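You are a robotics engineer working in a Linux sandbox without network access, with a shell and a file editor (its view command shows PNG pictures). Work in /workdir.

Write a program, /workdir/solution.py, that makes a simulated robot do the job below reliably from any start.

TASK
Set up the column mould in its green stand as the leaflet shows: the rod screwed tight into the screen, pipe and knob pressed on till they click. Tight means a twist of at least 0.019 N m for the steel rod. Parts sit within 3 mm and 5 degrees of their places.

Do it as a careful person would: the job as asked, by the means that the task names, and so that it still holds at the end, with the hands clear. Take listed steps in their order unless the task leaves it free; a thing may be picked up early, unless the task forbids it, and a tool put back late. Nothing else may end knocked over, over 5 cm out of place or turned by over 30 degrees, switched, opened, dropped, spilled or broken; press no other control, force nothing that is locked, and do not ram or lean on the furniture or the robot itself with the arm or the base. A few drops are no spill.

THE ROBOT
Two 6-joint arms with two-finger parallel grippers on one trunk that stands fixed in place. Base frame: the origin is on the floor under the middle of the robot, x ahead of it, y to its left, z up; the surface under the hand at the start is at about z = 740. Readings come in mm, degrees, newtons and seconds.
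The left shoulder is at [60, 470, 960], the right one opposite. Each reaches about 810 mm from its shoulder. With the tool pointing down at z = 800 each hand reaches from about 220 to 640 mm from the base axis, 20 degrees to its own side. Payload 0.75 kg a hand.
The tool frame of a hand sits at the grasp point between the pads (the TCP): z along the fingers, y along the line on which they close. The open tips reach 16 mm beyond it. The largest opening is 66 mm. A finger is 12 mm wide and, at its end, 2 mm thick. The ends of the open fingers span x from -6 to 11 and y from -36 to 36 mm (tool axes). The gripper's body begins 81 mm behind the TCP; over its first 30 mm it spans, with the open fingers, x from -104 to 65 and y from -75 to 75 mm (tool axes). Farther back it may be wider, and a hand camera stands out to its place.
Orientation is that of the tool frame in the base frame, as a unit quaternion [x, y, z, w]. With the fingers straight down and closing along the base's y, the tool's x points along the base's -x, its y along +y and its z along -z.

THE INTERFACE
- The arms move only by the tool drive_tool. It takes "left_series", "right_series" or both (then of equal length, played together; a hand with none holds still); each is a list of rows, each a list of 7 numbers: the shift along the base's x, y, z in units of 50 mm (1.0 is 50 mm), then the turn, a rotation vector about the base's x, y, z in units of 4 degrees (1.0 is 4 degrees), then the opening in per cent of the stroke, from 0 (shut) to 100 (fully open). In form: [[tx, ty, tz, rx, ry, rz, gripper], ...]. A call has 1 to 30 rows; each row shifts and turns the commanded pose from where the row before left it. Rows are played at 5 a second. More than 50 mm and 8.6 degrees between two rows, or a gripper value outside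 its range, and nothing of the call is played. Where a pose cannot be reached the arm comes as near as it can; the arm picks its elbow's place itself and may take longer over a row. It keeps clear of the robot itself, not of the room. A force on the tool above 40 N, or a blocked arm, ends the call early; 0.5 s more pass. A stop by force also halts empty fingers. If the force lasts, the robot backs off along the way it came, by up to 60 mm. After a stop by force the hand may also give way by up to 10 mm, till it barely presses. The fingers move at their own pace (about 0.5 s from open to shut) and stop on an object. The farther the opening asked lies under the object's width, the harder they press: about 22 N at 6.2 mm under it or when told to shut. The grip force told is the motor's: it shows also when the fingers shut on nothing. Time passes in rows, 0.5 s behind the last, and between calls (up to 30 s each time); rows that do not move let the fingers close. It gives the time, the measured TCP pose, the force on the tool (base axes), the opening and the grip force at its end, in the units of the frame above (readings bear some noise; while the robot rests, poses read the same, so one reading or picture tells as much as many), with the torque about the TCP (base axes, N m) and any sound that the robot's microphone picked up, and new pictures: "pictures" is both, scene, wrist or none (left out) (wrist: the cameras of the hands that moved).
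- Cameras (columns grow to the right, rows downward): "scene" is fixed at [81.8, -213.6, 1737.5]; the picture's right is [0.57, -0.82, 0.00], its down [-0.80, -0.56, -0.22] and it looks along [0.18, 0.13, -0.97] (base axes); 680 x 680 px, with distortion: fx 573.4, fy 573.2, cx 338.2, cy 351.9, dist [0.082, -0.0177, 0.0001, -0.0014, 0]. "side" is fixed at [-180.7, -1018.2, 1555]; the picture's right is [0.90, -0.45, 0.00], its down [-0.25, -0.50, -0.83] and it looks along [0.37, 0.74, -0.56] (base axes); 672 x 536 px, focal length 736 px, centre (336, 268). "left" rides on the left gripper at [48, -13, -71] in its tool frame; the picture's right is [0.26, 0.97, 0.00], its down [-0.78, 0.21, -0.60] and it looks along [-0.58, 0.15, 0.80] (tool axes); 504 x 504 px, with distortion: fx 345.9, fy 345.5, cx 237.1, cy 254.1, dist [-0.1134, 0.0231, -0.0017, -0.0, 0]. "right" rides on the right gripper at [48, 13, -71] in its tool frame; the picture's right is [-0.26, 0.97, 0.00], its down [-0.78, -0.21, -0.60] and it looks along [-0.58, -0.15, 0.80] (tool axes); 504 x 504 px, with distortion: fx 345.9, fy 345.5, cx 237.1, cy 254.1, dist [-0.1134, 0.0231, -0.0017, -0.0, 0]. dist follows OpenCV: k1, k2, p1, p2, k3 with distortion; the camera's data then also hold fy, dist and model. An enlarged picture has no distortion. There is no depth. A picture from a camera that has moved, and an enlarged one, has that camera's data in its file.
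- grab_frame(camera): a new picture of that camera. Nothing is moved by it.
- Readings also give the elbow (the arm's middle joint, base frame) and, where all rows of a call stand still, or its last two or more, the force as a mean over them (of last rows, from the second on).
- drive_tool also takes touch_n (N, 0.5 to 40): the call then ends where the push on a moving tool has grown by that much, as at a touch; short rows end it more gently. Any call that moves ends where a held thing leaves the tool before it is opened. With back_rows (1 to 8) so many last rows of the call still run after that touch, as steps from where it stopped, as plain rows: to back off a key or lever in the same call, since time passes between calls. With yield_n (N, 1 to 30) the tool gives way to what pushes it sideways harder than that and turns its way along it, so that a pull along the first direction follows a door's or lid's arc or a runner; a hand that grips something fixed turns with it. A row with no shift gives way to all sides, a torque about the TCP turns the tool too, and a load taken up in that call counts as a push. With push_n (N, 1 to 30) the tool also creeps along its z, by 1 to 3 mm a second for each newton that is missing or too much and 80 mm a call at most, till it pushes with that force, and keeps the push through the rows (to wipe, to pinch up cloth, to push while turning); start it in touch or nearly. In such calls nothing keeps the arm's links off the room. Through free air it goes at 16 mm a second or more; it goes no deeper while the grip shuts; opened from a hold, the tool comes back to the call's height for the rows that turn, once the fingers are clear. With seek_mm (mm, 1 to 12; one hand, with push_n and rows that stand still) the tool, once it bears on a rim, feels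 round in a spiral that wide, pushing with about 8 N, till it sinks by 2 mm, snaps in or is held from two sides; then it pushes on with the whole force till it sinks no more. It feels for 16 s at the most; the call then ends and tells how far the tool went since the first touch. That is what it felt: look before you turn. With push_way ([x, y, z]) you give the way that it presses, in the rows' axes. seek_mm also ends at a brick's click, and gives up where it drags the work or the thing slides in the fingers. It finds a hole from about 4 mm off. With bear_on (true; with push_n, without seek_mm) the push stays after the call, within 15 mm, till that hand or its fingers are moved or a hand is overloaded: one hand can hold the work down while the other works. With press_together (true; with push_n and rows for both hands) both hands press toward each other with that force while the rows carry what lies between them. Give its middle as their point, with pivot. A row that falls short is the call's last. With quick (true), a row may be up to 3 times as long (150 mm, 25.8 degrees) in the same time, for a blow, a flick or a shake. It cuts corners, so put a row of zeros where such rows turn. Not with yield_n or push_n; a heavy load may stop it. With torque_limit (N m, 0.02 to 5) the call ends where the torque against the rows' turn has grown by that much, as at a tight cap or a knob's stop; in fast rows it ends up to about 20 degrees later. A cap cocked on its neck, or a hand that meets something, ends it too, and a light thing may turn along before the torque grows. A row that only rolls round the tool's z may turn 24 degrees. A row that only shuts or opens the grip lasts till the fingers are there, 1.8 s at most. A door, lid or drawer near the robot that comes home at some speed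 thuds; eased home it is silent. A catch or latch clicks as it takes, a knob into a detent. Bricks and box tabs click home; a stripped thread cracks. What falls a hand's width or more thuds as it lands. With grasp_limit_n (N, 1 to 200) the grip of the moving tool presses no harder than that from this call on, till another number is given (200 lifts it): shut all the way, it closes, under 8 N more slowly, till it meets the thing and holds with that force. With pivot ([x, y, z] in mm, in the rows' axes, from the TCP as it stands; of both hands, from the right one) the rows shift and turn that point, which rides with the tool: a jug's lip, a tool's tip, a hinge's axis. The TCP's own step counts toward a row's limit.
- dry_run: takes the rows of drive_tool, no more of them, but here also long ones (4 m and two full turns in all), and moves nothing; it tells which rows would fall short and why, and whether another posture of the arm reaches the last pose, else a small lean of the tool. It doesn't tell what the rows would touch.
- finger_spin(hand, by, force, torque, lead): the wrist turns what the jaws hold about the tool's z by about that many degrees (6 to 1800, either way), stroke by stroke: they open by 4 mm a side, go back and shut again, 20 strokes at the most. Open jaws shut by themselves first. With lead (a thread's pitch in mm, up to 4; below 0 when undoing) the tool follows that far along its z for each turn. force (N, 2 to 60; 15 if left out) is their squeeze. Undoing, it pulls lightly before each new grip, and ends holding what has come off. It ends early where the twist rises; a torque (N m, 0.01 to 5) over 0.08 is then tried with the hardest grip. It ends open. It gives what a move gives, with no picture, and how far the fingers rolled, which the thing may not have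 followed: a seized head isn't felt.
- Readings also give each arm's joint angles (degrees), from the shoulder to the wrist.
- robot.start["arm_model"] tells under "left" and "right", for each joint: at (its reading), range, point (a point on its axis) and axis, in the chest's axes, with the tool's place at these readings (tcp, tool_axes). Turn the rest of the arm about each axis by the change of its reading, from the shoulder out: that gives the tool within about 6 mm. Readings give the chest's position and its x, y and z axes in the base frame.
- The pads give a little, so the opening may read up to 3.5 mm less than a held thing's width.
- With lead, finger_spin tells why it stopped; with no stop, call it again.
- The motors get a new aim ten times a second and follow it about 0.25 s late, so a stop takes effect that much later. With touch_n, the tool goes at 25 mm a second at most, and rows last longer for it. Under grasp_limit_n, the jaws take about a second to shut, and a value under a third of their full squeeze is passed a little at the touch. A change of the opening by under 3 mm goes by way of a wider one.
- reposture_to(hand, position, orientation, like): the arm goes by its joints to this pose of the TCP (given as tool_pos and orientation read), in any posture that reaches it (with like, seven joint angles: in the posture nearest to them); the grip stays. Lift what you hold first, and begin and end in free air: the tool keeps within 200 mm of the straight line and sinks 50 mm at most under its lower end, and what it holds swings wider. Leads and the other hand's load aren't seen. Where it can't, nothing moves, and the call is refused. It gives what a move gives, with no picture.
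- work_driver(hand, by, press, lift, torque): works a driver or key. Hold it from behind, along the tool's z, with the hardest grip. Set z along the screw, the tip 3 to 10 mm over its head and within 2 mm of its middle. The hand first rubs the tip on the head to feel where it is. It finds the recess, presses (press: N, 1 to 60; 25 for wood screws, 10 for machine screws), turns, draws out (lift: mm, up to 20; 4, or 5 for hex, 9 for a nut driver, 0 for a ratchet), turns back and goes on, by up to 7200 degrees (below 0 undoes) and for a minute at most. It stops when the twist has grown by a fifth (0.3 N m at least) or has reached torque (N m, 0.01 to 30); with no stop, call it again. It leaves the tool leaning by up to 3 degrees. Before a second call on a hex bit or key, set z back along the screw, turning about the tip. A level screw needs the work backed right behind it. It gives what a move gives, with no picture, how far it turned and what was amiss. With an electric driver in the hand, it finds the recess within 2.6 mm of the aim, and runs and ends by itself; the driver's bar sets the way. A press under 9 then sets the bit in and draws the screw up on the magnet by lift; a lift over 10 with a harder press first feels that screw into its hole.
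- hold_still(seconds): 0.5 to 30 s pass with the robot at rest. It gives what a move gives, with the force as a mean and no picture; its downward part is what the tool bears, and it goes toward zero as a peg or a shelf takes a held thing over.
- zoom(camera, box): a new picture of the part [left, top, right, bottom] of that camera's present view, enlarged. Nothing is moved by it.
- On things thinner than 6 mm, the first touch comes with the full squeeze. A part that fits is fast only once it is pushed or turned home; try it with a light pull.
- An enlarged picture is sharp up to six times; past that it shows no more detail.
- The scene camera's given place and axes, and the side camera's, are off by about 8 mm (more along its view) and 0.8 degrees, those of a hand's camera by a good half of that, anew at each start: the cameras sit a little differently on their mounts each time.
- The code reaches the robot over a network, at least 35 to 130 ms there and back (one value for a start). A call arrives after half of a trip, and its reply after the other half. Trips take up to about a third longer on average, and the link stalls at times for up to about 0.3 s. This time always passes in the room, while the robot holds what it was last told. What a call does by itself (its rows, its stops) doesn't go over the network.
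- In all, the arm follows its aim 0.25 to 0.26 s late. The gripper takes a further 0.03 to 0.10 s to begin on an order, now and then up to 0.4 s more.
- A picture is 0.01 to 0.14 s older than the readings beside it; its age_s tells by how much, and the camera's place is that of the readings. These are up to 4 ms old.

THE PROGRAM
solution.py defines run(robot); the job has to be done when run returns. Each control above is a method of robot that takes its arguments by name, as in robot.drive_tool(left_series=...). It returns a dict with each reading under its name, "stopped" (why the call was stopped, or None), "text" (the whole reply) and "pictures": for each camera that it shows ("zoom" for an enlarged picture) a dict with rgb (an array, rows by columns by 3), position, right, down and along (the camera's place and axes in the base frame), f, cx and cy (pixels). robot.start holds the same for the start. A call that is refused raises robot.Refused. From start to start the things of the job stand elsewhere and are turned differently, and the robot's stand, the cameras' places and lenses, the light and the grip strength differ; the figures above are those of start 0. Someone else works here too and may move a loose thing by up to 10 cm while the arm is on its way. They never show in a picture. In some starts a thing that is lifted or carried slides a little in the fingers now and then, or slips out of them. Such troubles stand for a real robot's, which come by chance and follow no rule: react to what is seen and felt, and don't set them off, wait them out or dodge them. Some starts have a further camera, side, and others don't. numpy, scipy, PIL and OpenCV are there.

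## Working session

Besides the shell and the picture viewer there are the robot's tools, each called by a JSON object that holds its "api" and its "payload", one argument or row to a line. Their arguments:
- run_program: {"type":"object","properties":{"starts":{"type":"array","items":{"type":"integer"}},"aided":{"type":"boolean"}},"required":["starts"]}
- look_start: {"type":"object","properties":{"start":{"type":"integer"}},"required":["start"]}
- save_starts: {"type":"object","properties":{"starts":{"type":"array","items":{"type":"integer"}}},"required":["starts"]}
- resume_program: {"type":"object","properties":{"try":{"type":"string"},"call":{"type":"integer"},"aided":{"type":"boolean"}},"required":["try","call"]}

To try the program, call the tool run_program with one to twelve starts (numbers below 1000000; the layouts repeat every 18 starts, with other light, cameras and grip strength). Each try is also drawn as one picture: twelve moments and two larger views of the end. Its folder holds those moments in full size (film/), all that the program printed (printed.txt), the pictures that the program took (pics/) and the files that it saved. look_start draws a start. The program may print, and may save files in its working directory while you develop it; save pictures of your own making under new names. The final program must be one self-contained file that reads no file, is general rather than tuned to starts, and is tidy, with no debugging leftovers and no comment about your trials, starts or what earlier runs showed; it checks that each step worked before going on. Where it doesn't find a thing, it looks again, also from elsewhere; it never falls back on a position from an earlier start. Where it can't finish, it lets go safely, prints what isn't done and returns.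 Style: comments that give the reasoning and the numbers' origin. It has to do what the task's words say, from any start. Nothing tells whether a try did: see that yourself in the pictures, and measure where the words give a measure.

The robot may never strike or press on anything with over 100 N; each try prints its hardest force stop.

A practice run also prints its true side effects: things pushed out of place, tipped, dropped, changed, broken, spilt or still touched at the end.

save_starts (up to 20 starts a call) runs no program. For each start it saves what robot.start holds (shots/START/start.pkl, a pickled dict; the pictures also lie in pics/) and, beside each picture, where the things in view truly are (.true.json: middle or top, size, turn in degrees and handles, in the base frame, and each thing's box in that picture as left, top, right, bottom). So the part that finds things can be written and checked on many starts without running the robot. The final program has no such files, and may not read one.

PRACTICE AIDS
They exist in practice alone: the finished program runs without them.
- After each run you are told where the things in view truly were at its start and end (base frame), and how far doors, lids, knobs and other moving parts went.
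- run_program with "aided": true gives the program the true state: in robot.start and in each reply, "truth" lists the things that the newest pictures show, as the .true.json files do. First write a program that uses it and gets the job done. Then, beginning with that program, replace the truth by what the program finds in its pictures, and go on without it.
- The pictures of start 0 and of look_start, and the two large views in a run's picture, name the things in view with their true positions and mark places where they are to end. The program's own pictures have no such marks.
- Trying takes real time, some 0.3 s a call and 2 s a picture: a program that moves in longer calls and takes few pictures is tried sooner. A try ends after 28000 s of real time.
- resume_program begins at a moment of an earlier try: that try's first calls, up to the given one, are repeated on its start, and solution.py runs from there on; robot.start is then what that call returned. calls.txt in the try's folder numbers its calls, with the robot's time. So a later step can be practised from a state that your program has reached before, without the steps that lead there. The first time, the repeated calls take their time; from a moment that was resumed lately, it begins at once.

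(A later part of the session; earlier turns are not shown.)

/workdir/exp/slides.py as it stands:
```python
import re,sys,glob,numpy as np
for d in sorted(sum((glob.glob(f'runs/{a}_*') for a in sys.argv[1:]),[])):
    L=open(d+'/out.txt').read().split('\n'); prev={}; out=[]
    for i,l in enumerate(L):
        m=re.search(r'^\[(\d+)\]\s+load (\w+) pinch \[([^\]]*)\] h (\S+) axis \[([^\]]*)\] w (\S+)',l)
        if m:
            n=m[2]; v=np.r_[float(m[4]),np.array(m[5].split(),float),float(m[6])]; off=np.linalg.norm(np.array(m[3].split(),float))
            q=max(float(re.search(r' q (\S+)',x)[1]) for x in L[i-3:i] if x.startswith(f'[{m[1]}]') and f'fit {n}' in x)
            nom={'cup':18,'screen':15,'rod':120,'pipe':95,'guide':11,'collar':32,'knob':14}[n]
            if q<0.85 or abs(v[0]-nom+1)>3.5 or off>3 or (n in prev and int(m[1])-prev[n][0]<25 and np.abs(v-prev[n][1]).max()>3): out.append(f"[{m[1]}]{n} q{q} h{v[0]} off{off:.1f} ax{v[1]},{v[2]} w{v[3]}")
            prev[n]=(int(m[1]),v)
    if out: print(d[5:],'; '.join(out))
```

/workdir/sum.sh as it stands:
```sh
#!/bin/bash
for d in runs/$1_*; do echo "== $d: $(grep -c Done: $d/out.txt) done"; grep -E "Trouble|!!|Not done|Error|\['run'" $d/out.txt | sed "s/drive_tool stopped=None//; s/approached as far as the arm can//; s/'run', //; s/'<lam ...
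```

{"api": "run_program", "payload": {
  "starts": [3,37,38,39,40,41,42,44,45,46,48,50],
  "aided": true
}}

```text
start 3: the program ran to its end; ended at 885 s after 688 calls; force stops 0; side effects: none; picture: runs/047_start3/film.png
truly, at the start (base frame, mm): iron stand middle [419.0, 3.0, 752.0], turned -86.0 degrees; end cup middle [277.0, 58.0, 753.0], turned -159.0 degrees; flower screen middle [443.0, -141.0, 751.0], turned -19.0 degrees; rod guide middle [392.0, -310.0, 750.0], turned 89.0 degrees; pouring collar middle [303.0, 180.0, 760.0], turned -100.0 degrees; steel rod middle [539.0, -170.0, 843.0], turned -100.0 degrees; mould pipe middle [436.0, 149.0, 795.0], turned -25.0 degrees; pull knob middle [258.0, -81.0, 751.0], turned 78.0 degrees; rod holder middle [539.0, -170.0, 764.0], turned -100.0 degrees
truly, at the end (base frame, mm): iron stand middle [344.0, -58.0, 752.0], turned -82.0 degrees; end cup middle [344.0, -57.0, 767.0], turned 129.0 degrees; rod guide middle [344.0, -57.0, 869.0], turned 121.0 degrees; pouring collar middle [344.0, -57.0, 891.0], turned -49.0 degrees; steel rod middle [344.0, -58.0, 863.0], turned 41.0 degrees; mould pipe middle [344.0, -57.0, 813.0], turned 1.0 degrees; pull knob middle [344.0, -58.0, 949.0], turned 102.0 degrees
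done 14 troubles 0 calls 688 t 884.7 cpu 109

start 37: the program ran to its end; ended at 891 s after 692 calls; force stops 0; side effects: none; picture: runs/047_start37/film.png
truly, at the start (base frame, mm): iron stand middle [478.0, -4.0, 752.0], turned 169.0 degrees; end cup middle [258.0, 116.0, 753.0], turned -80.0 degrees; flower screen middle [454.0, 143.0, 751.0], turned 154.0 degrees; rod guide middle [282.0, -155.0, 750.0], turned 98.0 degrees; pouring collar middle [324.0, -20.0, 760.0], turned 128.0 degrees; steel rod middle [402.0, -166.0, 843.0], turned -64.0 degrees; mould pipe middle [519.0, 241.0, 795.0], turned -150.0 degrees; pull knob middle [303.0, -290.0, 751.0], turned -174.0 degrees; rod holder middle [402.0, -166.0, 764.0], turned -64.0 degrees
truly, at the end (base frame, mm): iron stand middle [297.0, -26.0, 752.0], turned 168.0 degrees; end cup middle [297.0, -27.0, 767.0], turned -13.0 degrees; flower screen middle [298.0, -28.0, 769.0], turned 163.0 degrees; rod guide middle [297.0, -28.0, 869.0], turned 120.0 degrees; pouring collar middle [297.0, -28.0, 891.0], turned 135.0 degrees; steel rod middle [298.0, -28.0, 863.0], turned 148.0 degrees; mould pipe middle [297.0, -27.0, 813.0], turned 164.0 degrees; pull knob middle [298.0, -28.0, 949.0], turned -71.0 degrees; rod holder middle [401.0, -167.0, 764.0], turned -64.0 degrees
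done 14 troubles 0 calls 692 t 891.3 cpu 121

start 38: the program ran to its end; ended at 983 s after 719 calls; force stops 0; side effects: none; picture: runs/047_start38/film.png
truly, at the start (base frame, mm): iron stand middle [520.0, -86.0, 752.0], turned 2.0 degrees; end cup middle [648.0, 33.0, 753.0], turned 3.0 degrees; flower screen middle [565.0, -432.0, 751.0], turned 160.0 degrees; rod guide middle [388.0, -149.0, 750.0], turned -177.0 degrees; pouring collar middle [462.0, 194.0, 760.0], turned -71.0 degrees; steel rod middle [499.0, -249.0, 843.0], turned -92.0 degrees; mould pipe middle [558.0, 43.0, 795.0], turned -173.0 degrees; pull knob middle [365.0, -328.0, 751.0], turned 117.0 degrees; rod holder middle [499.0, -249.0, 764.0], turned -92.0 degrees
truly, at the end (base frame, mm): iron stand middle [399.0, -84.0, 752.0], turned 2.0 degrees; end cup middle [399.0, -84.0, 767.0], turned -25.0 degrees; flower screen middle [399.0, -85.0, 769.0], turned 120.0 degrees; rod guide middle [399.0, -84.0, 869.0], turned -178.0 degrees; pouring collar middle [399.0, -83.0, 891.0], turned -34.0 degrees; steel rod middle [399.0, -85.0, 863.0], turned -28.0 degrees; mould pipe middle [399.0, -84.0, 813.0], turned 142.0 degrees; pull knob middle [399.0, -84.0, 949.0], turned -161.0 degrees; rod holder middle [498.0, -249.0, 764.0], turned -92.0 degrees
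done 14 troubles 1 calls 719 t 982.8 cpu 134

start 39: the program ran to its end; ended at 1044 s after 724 calls; force stops 0; side effects: none; picture: runs/047_start39/film.png
truly, at the start (base frame, mm): iron stand middle [419.0, 3.0, 752.0], turned -86.0 degrees; end cup middle [277.0, 58.0, 753.0], turned -159.0 degrees; flower screen middle [443.0, -141.0, 751.0], turned -19.0 degrees; rod guide middle [392.0, -310.0, 750.0], turned 89.0 degrees; pouring collar middle [303.0, 180.0, 760.0], turned -100.0 degrees; steel rod middle [539.0, -170.0, 843.0], turned -100.0 degrees; mould pipe middle [436.0, 149.0, 795.0], turned -25.0 degrees; pull knob middle [258.0, -81.0, 751.0], turned 78.0 degrees; rod holder middle [539.0, -170.0, 764.0], turned -100.0 degrees
truly, at the end (base frame, mm): iron stand middle [301.0, -69.0, 752.0], turned -81.0 degrees; end cup middle [301.0, -70.0, 767.0], turned 146.0 degrees; flower screen middle [310.0, -69.0, 791.0], turned 65.0 degrees; rod guide middle [392.0, -310.0, 750.0], turned 89.0 degrees; pouring collar middle [303.0, 180.0, 760.0], turned -100.0 degrees; steel rod middle [323.0, 21.0, 766.0], turned -12.0 degrees; mould pipe middle [338.0, 15.0, 777.0], turned -29.0 degrees; pull knob middle [272.0, -282.0, 751.0], turned 56.0 degrees
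done 6 troubles 7 calls 724 t 1043.5 cpu 214

start 40: the program ran to its end; ended at 885 s after 692 calls; force stops 0; side effects: none; picture: runs/047_start40/film.png
truly, at the start (base frame, mm): iron stand middle [535.0, 41.0, 752.0], turned 89.0 degrees; end cup middle [368.0, 162.0, 753.0], turned 18.0 degrees; flower screen middle [299.0, -231.0, 751.0], turned -180.0 degrees; rod guide middle [450.0, -97.0, 750.0], turned 51.0 degrees; pouring collar middle [576.0, 176.0, 760.0], turned -44.0 degrees; steel rod middle [561.0, -142.0, 843.0], turned -98.0 degrees; mould pipe middle [478.0, 202.0, 795.0], turned 149.0 degrees; pull knob middle [336.0, 41.0, 751.0], turned -154.0 degrees; rod holder middle [561.0, -142.0, 764.0], turned -98.0 degrees
truly, at the end (base frame, mm): iron stand middle [361.0, -75.0, 752.0], turned 80.0 degrees; end cup middle [362.0, -74.0, 767.0], turned -61.0 degrees; flower screen middle [363.0, -75.0, 769.0], turned -174.0 degrees; rod guide middle [362.0, -75.0, 869.0], turned 43.0 degrees; pouring collar middle [361.0, -74.0, 891.0], turned -47.0 degrees; steel rod middle [363.0, -75.0, 863.0], turned 107.0 degrees; mould pipe middle [362.0, -74.0, 813.0], turned 168.0 degrees; pull knob middle [363.0, -74.0, 949.0], turned -113.0 degrees
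done 14 troubles 0 calls 692 t 884.8 cpu 128

start 41: the program ran to its end; ended at 855 s after 683 calls; force stops 0; side effects: none; picture: runs/047_start41/film.png
truly, at the start (base frame, mm): iron stand middle [457.0, 19.0, 752.0], turned 169.0 degrees; end cup middle [316.0, -73.0, 753.0], turned -75.0 degrees; flower screen middle [417.0, -312.0, 751.0], turned -47.0 degrees; rod guide middle [318.0, -181.0, 750.0], turned 105.0 degrees; pouring collar middle [405.0, 264.0, 760.0], turned 122.0 degrees; steel rod middle [439.0, -178.0, 843.0], turned -124.0 degrees; mould pipe middle [321.0, 83.0, 795.0], turned -156.0 degrees; pull knob middle [614.0, -70.0, 751.0], turned -53.0 degrees; rod holder middle [438.0, -178.0, 764.0], turned -124.0 degrees
truly, at the end (base frame, mm): iron stand middle [343.0, -44.0, 752.0], turned 178.0 degrees; end cup middle [344.0, -44.0, 767.0], turned -84.0 degrees; flower screen middle [344.0, -44.0, 769.0], turned 69.0 degrees; rod guide middle [344.0, -44.0, 869.0], turned 143.0 degrees; pouring collar middle [343.0, -44.0, 891.0], turned 153.0 degrees; steel rod middle [344.0, -44.0, 863.0], turned 109.0 degrees; mould pipe middle [344.0, -44.0, 813.0], turned 173.0 degrees; pull knob middle [344.0, -44.0, 949.0], turned -32.0 degrees; rod holder middle [437.0, -179.0, 764.0], turned -124.0 degrees
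done 14 troubles 0 calls 683 t 855.3 cpu 103

start 42: the program ran to its end; ended at 826 s after 667 calls; force stops 0; side effects: none; picture: runs/047_start42/film.png
truly, at the start (base frame, mm): iron stand middle [594.0, -55.0, 752.0], turned -89.0 degrees; end cup middle [405.0, -169.0, 753.0], turned -85.0 degrees; flower screen middle [361.0, -268.0, 751.0], turned 102.0 degrees; rod guide middle [411.0, -350.0, 750.0], turned 75.0 degrees; pouring collar middle [457.0, 69.0, 760.0], turned 126.0 degrees; steel rod middle [562.0, -224.0, 843.0], turned -116.0 degrees; mould pipe middle [527.0, 183.0, 795.0], turned -100.0 degrees; pull knob middle [596.0, -374.0, 751.0], turned -19.0 degrees; rod holder middle [562.0, -225.0, 764.0], turned -116.0 degrees; column mould leaflet middle [778.0, -38.0, 873.0], turned -91.0 degrees
truly, at the end (base frame, mm): iron stand middle [395.0, -88.0, 752.0], turned -87.0 degrees; end cup middle [395.0, -89.0, 767.0], turned -39.0 degrees; flower screen middle [394.0, -89.0, 769.0], turned 71.0 degrees; rod guide middle [394.0, -89.0, 869.0], turned 105.0 degrees; pouring collar middle [394.0, -88.0, 891.0], turned 158.0 degrees; steel rod middle [394.0, -89.0, 863.0], turned 20.0 degrees; mould pipe middle [395.0, -89.0, 813.0], turned -87.0 degrees; pull knob middle [394.0, -89.0, 949.0], turned 20.0 degrees
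done 14 troubles 1 calls 667 t 826.2 cpu 104

start 44: the program ran to its end; ended at 836 s after 674 calls; force stops 0; side effects: none; picture: runs/047_start44/film.png
truly, at the start (base frame, mm): iron stand middle [288.0, -54.0, 752.0], turned 114.0 degrees; end cup middle [440.0, 46.0, 753.0], turned -88.0 degrees; flower screen middle [365.0, 135.0, 751.0], turned -171.0 degrees; rod guide middle [388.0, -366.0, 750.0], turned 148.0 degrees; pouring collar middle [343.0, 249.0, 760.0], turned -16.0 degrees; steel rod middle [404.0, -213.0, 843.0], turned -100.0 degrees; mould pipe middle [435.0, -104.0, 795.0], turned 56.0 degrees; pull knob middle [309.0, -215.0, 751.0], turned 167.0 degrees; rod holder middle [404.0, -213.0, 764.0], turned -100.0 degrees; column mould leaflet middle [614.0, -38.0, 873.0], turned -88.0 degrees
truly, at the end (base frame, mm): iron stand middle [287.0, -53.0, 752.0], turned 114.0 degrees; end cup middle [288.0, -53.0, 767.0], turned -116.0 degrees; flower screen middle [289.0, -53.0, 769.0], turned -163.0 degrees; rod guide middle [288.0, -53.0, 869.0], turned -168.0 degrees; pouring collar middle [288.0, -52.0, 891.0], turned 17.0 degrees; steel rod middle [289.0, -53.0, 863.0], turned 127.0 degrees; mould pipe middle [288.0, -53.0, 813.0], turned 85.0 degrees; pull knob middle [289.0, -53.0, 949.0], turned -133.0 degrees; rod holder middle [403.0, -214.0, 764.0], turned -100.0 degrees
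done 14 troubles 0 calls 674 t 836.4 cpu 122

start 45: the program ran to its end; ended at 854 s after 677 calls; force stops 0; side effects: none; picture: runs/047_start45/film.png
truly, at the start (base frame, mm): iron stand middle [532.0, -97.0, 752.0], turned -127.0 degrees; end cup middle [379.0, -32.0, 753.0], turned 88.0 degrees; flower screen middle [363.0, -268.0, 751.0], turned -140.0 degrees; rod guide middle [541.0, -398.0, 750.0], turned -133.0 degrees; pouring collar middle [418.0, 162.0, 760.0], turned 52.0 degrees; steel rod middle [596.0, -273.0, 843.0], turned -115.0 degrees; mould pipe middle [318.0, -164.0, 795.0], turned -48.0 degrees; pull knob middle [461.0, -311.0, 751.0], turned -77.0 degrees; rod holder middle [596.0, -273.0, 764.0], turned -115.0 degrees
truly, at the end (base frame, mm): iron stand middle [357.0, -52.0, 752.0], turned -125.0 degrees; end cup middle [357.0, -52.0, 767.0], turned 18.0 degrees; flower screen middle [357.0, -52.0, 769.0], turned -32.0 degrees; rod guide middle [357.0, -52.0, 869.0], turned -87.0 degrees; pouring collar middle [357.0, -52.0, 891.0], turned -12.0 degrees; steel rod middle [357.0, -52.0, 863.0], turned -158.0 degrees; mould pipe middle [357.0, -52.0, 813.0], turned -87.0 degrees; pull knob middle [357.0, -52.0, 949.0], turned -45.0 degrees; rod holder middle [595.0, -274.0, 764.0], turned -115.0 degrees
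done 14 troubles 0 calls 677 t 854.4 cpu 109

start 46: the program ran to its end; ended at 934 s after 697 calls; force stops 0; side effects: none; picture: runs/047_start46/film.png
truly, at the start (base frame, mm): iron stand middle [314.0, 166.0, 752.0], turned 99.0 degrees; end cup middle [264.0, -96.0, 753.0], turned -9.0 degrees; flower screen middle [454.0, -111.0, 751.0], turned 144.0 degrees; rod guide middle [585.0, -296.0, 750.0], turned -90.0 degrees; pouring collar middle [555.0, 75.0, 760.0], turned 4.0 degrees; steel rod middle [447.0, -304.0, 843.0], turned -81.0 degrees; mould pipe middle [302.0, -187.0, 795.0], turned -146.0 degrees; pull knob middle [337.0, -293.0, 751.0], turned -36.0 degrees; rod holder middle [447.0, -304.0, 764.0], turned -81.0 degrees; column mould leaflet middle [730.0, 21.0, 873.0], turned -86.0 degrees
truly, at the end (base frame, mm): iron stand middle [304.0, -52.0, 752.0], turned 101.0 degrees; end cup middle [304.0, -51.0, 767.0], turned -38.0 degrees; flower screen middle [304.0, -52.0, 769.0], turned -153.0 degrees; rod guide middle [304.0, -51.0, 869.0], turned -48.0 degrees; pouring collar middle [304.0, -50.0, 891.0], turned -19.0 degrees; steel rod middle [304.0, -52.0, 863.0], turned 147.0 degrees; mould pipe middle [304.0, -51.0, 813.0], turned 124.0 degrees; pull knob middle [304.0, -52.0, 949.0], turned 19.0 degrees; rod holder middle [447.0, -304.0, 764.0], turned -81.0 degrees
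done 14 troubles 2 calls 697 t 934.5 cpu 108

start 48: the program ran to its end; ended at 797 s after 557 calls; force stops 0; side effects: none; picture: runs/047_start48/film.png
truly, at the start (base frame, mm): iron stand middle [500.0, -54.0, 752.0], turned -90.0 degrees; end cup middle [491.0, 249.0, 753.0], turned 0.0 degrees; flower screen middle [439.0, 109.0, 751.0], turned -139.0 degrees; rod guide middle [398.0, -315.0, 750.0], turned 126.0 degrees; pouring collar middle [546.0, 82.0, 760.0], turned -47.0 degrees; steel rod middle [489.0, -197.0, 843.0], turned -91.0 degrees; mould pipe middle [284.0, 84.0, 795.0], turned 70.0 degrees; pull knob middle [336.0, -155.0, 751.0], turned -111.0 degrees; rod holder middle [489.0, -197.0, 764.0], turned -91.0 degrees
truly, at the end (base frame, mm): iron stand middle [312.0, -50.0, 752.0], turned -82.0 degrees; end cup middle [312.0, -50.0, 767.0], turned -49.0 degrees; flower screen middle [311.0, -52.0, 769.0], turned 145.0 degrees; rod guide middle [398.0, -315.0, 750.0], turned 126.0 degrees; pouring collar middle [583.0, 83.0, 760.0], turned -72.0 degrees; steel rod middle [311.0, -52.0, 863.0], turned 18.0 degrees; mould pipe middle [521.0, 144.0, 766.0], turned -152.0 degrees; pull knob middle [336.0, -155.0, 751.0], turned -111.0 degrees; rod holder middle [489.0, -197.0, 764.0], turned -91.0 degrees
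done 6 troubles 6 calls 557 t 797.0 cpu 163

start 50: the program ran to its end; ended at 957 s after 740 calls; force stops 0; side effects: none; picture: runs/047_start50/film.png
truly, at the start (base frame, mm): iron stand middle [497.0, -52.0, 752.0], turned -98.0 degrees; end cup middle [297.0, -164.0, 753.0], turned -8.0 degrees; flower screen middle [308.0, -366.0, 751.0], turned -96.0 degrees; rod guide middle [363.0, -243.0, 750.0], turned 92.0 degrees; pouring collar middle [316.0, 258.0, 760.0], turned 44.0 degrees; steel rod middle [472.0, -240.0, 843.0], turned -58.0 degrees; mould pipe middle [387.0, 107.0, 795.0], turned 112.0 degrees; pull knob middle [241.0, -239.0, 751.0], turned -174.0 degrees; rod holder middle [472.0, -240.0, 764.0], turned -58.0 degrees
truly, at the end (base frame, mm): iron stand middle [332.0, -40.0, 752.0], turned -88.0 degrees; end cup middle [333.0, -40.0, 767.0], turned -113.0 degrees; flower screen middle [333.0, -41.0, 769.0], turned 118.0 degrees; rod guide middle [333.0, -40.0, 869.0], turned 127.0 degrees; pouring collar middle [333.0, -41.0, 891.0], turned -42.0 degrees; steel rod middle [333.0, -41.0, 863.0], turned -81.0 degrees; mould pipe middle [333.0, -40.0, 813.0], turned 73.0 degrees; pull knob middle [333.0, -41.0, 949.0], turned 103.0 degrees; rod holder middle [472.0, -240.0, 764.0], turned -58.0 degrees
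done 14 troubles 2 calls 740 t 957.0 cpu 130
```

```bash
cd /workdir && ./sum.sh 047 | grep -v snap; python3 exp/slides.py 047 | cut -c1-600
```

```text
== runs/047_start3: 14 done
== runs/047_start37: 14 done
== runs/047_start38: 14 done
[125] Trouble with the cup in the stand: the cup is not seen where it should be (t=203.5)
[125] ['put_in', 'lay_in', 'bring', 'fetch', 'pick', 'grasp', 'measure']
== runs/047_start39: 6 done
[148] Trouble with the screen in the cup: the screen is not seen where it should be (t=216.3)
[148] ['put_in', 'lay_in', 'bring', 'fetch', 'pick', 'grasp', 'measure']
[525] Trouble with the pipe in the cup: the pipe is not seen where it should be (t=748.9)
[525] ['put_in', 'ease_screen', 'regrip', 'measure']
[558] Trouble with the pipe in the cup: the pipe slipped out of the fingers (t=803.8)
[558] ['put_in', 'lay_in', 'bring', 'watch', 'check_load']
[560] !! ['heard: thud']
[599] Trouble with the pipe in the cup: the pipe is not to be found (t=859.6)
[599] ['put_in', 'lay_in', 'bring', 'fetch', 'survey']
[638] Trouble with the pipe in the cup: the pipe is not to be found (t=915.5)
[638] ['put_in', 'lay_in', 'bring', 'fetch', 'survey']
[677] Trouble with the pipe in the cup: the pipe is not to be found (t=973.8)
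[677] ['put_in', 'lay_in', 'bring', 'fetch', 'survey']
[718] Trouble with the pipe in the cup: the pipe is not to be found (t=1032.0)
[718] ['put_in', 'lay_in', 'bring', 'fetch', 'survey']
[724] Not done: the pipe in the cup; the pipe clicked home; the guide on the pipe; the pipe still fast under the guide; the collar in the guide; the pipe still fast under the collar; the kno
== runs/047_start40: 14 done
== runs/047_start41: 14 done
== runs/047_start42: 14 done
[30] Trouble with bringing the stand within reach: the cup is not seen where it should be (t=46.9)
[30] ['make_site', 'site', 'shift', 'pick', 'grasp', 'measure']
== runs/047_start44: 14 done
== runs/047_start45: 14 done
== runs/047_start46: 14 done
[415] Trouble with the pipe in the cup: the pipe slid down to the fingertips (t=578.8)
[415] ['put_in', 'lay_in', 'bring', 'fetch', 'pick']
[417] !! drive_tool stopped=stopped in row 6 (right hand): the held thing left the tool; the commanded pose is now the measured one ['stopped in row 6 (right hand): the held thing left the t
[417] Trouble with the pipe in the cup: stopped in row 6 (right hand): the held thing left the tool; the commanded pose is now the measured one (t=585.3)
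[417] ['recover', 'put_down', 'travel', 'follow', 'drive']
== runs/047_start48: 6 done
[388] Trouble with the pipe in the cup: the pipe slid down to the fingertips (t=545.8)
[388] ['put_in', 'lay_in', 'bring', 'fetch', 'pick']
[390] !! drive_tool stopped=stopped in row 5 (right hand): the held thing left the tool; the commanded pose is now the measured one ['heard: thud', 'stopped in row 5 (right hand): the held t
[390] Trouble with the pipe in the cup: stopped in row 5 (right hand): the held thing left the tool; the commanded pose is now the measured one (t=557.3)
[390] ['recover', 'put_down', 'travel', 'follow', 'drive']
[432] Trouble with the pipe in the cup: the pipe is not to be found (t=615.2)
[432] ['put_in', 'lay_in', 'bring', 'fetch', 'survey']
[471] Trouble with the pipe in the cup: the pipe is not to be found (t=670.0)
[471] ['put_in', 'lay_in', 'bring', 'fetch', 'survey']
[510] Trouble with the pipe in the cup: the pipe is not to be found (t=728.4)
[510] ['put_in', 'lay_in', 'bring', 'fetch', 'survey']
[551] Trouble with the pipe in the cup: the pipe is not to be found (t=785.7)
[551] ['put_in', 'lay_in', 'bring', 'fetch', 'survey']
[557] Not done: the pipe in the cup; the pipe clicked home; the guide on the pipe; the pipe still fast under the guide; the collar in the guide; the pipe still fast under the collar; the kno
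== runs/047_start50: 14 done
[41] !! drive_tool stopped=stopped in row 12 (right hand): the held thing left the tool; the commanded pose is now the measured one ['stopped in row 12 (right hand): the held thing left the 
[41] Trouble with bringing the stand within reach: stopped in row 12 (right hand): the held thing left the tool; the commanded pose is now the measured one (t=74.2)
[41] ['make_site', 'draw_stand', 'move', 'follow', 'drive']
[71] !! drive_tool stopped=stopped in row 3 (right hand): the held thing left the tool; the commanded pose is now the measured one ['stopped in row 3 (right hand): the held thing left the to
[71] Trouble with the cup in the stand: stopped in row 3 (right hand): the held thing left the tool; the commanded pose is now the measured one (t=117.4)
[71] ['put_in', 'lay_in', 'bring', 'carry_over', 'travel', 'follow', 'drive']
047_start3 [149]screen q0.55 h14.3 off0.3 ax-21.5,0.7 w15.1; [153]screen q1.0 h14.3 off3.1 ax-22.3,0.1 w14.1; [161]screen q1.0 h14.1 off3.1 ax-22.6,0.1 w14.1; [169]screen q0.65 h14.0 off3.1 ax-22.8,0.1 w14.1
047_start37 [121]cup q0.6 h13.8 off2.3 ax-14.6,-0.8 w56.7; [615]collar q0.98 h35.2 off0.5 ax-14.0,-0.3 w55.7; [627]collar q0.99 h35.2 off0.5 ax-13.9,-0.3 w55.7; [634]collar q0.99 h35.1 off0.5 ax-14.0,-0.4 w55.7; [666]knob q0.82 h14.2 off1.2 ax-14.6,1.5 w26.1
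047_start38 [150]cup q0.39 h16.8 off0.9 ax-30.6,-0.3 w57.0; [260]rod q0.98 h138.2 off1.3 ax-17.3,-0.5 w7.2; [264]rod q0.97 h137.9 off2.4 ax-17.0,-0.4 w7.2; [269]rod q0.99 h138.2 off1.5 ax-17.1,-0.3 w7.2; [274]rod q0.99 h138.2 off1.6 ax-17.3,-0.2 w7.2; [282]rod q0.97 h138.1 off1.7 ax-18.6,-0.1 w7.2; [287]rod q0.99 h137.9 off1.7 ax-19.5,-0.5 w7.2
047_start39 [108]cup q1.0 h11.1 off0.7 ax-20.4,0.2 w56.8; [112]cup q0.97 h11.3 off0.6 ax-20.4,0.1 w56.8; [119]cup q0.91 h11.2 off0.6 ax-20.5,0.1 w56.8; [131]cup q0.94 h11.1 off0.9 ax-20.5,0.1 w56.7; [195]screen q0.79 h15.1 off0.1 ax-18.9,-0.8 w13.8; [481]pipe q0.44 h94.8 off0.4 ax-30.6,0.2 w50.8; [491]pipe q0.42 h94.8 off0.4 ax-30.6,0.2 w50.8; [501]pipe q0.41 h94.9 off0.4 ax-30.6,0.2 w50.8
047_start40 [117]cup q0.48 h17.5 off0.2 ax-29.6,0.2 w57.1; [212]rod q0.99 h143.1 off0.4 ax-16.9,0.5 w6.8; [216]rod q1.0 h142.9 off0.9 ax-17.3,0.1 w6.8; [222]rod q1.0 h142.9 off0.9 ax-17.3,0.1 w6.8; [235]rod q0.99 h142.8 off0.9 ax-17.9,-0.2 w6.8; [240]rod q0.99 h142.9 off0.3 ax-19.8,0.2 w6.8; [543]guide q0.94 h6.4 off0.5 ax-15.2,0.3 w57.0
047_start44 [91]screen q0.59 h12.3 off3.6 ax-21.5,-1.1 w13.8; [95]screen q1.0 h12.0 off3.3 ax-21.6,-0.8 w13.8; [100]screen q1.0 h11.8 off3.2 ax-22.0,-0.6 w13.8; [107]screen q0.92 h12.2 off3.5 ax-21.2,0.0 w13.8; [648]knob q0.77 h14.8 off0.6 ax-10.1,0.5 w25.9; [654]knob q0.83 h14.9 off0.7 ax-9.9,0.4 w25.9
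047_start45 [652]knob q0.81 h13.5 off0.8 ax-15.0,-0.2 w26.0
047_start46 [415]pipe q1.0 h113.3 off1.0 ax-29.4,0.7 w49.9
047_start48 [78]cup q0.51 h16.1 off0.2 ax-20.3,0.1 w57.4; [132]screen q0.73 h13.8 off1.2 ax-19.7,0.0 w13.8; [388]pipe q0.99 h116.6 off0.4 ax-31.2,-0.1 w49.9
047_start50 [117]cup q0.54 h16.5 off0.3 ax-10.6,-0.2 w57.7; [715]knob q0.67 h15.3 off0.6 ax-20.6,0.9 w25.9
```

```bash
cd /workdir && ls && wc -l src/*.py && cat build.sh sum.sh show.sh pics.sh
```

```text
__pycache__
build.sh
exp
old
pics
pics.sh
runs
shots
show.sh
solution.py
src
start0
sum.sh
tmp
tools
  136 src/a_head.py
  246 src/b_vision.py
  354 src/c_arm.py
   92 src/d_find.py
  325 src/e_work.py
  414 src/f_job.py
 1567 total
#!/bin/bash
# usage: ./build.sh ["python lines"] ; env RESUME=runs/x/stateN.txt
cat src/[a-z]_*.py | sed 's/^    while steps and job.failures/    del steps[:DEV["done"]]\n&/' > solution.py
cat tools/dev.py >> solution.py
[ -n "$RESUME" ] && echo "DEV['resume'] = $(cat $RESUME)" >> solution.py && grep -o "'calls': [0-9]*" $RESUME
echo "$1" >> solution.py
python3 -m py_compile solution.py
#!/bin/bash
for d in runs/$1_*; do echo "== $d: $(grep -c Done: $d/out.txt) done"; grep -E "Trouble|!!|Not done|Error|\['run'" $d/out.txt | sed "s/drive_tool stopped=None//; s/approached as far as the arm can//; s/'run', //; s/'<lambda>', //; s/  */ /g" | cut -c1-190; done
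#!/bin/bash
# ./show.sh dir [from call] [to call] ; env V=1 shows moves
d=runs/$1; [ -d $d ] || d=$(ls -d runs/$1* | tail -1); echo $d
awk -v a=${2:-0} -v b=${3:-99999} '{ if (match($0,/^\[[0-9]+\]/)) n=substr($0,2,RLENGTH-2)+0; if (n>=a && n<=b) print }' $d/out.txt | ( [ -n "$V" ] && cat || grep -v '\]       \. ' ) | sed 's/  */ /g' | cut -c1-${W:-200}
#!/bin/bash
# ./pics.sh dir cols size calls...
d=runs/$1; [ -d $d ] || d=$(ls -d runs/$1* | tail -1); c=$2; s=$3; shift 3
python3 tools/mont.py tmp/a.png $c $s $(for n in "$@"; do ls $d/v$(printf %04d $n)*.jpg; done)
```

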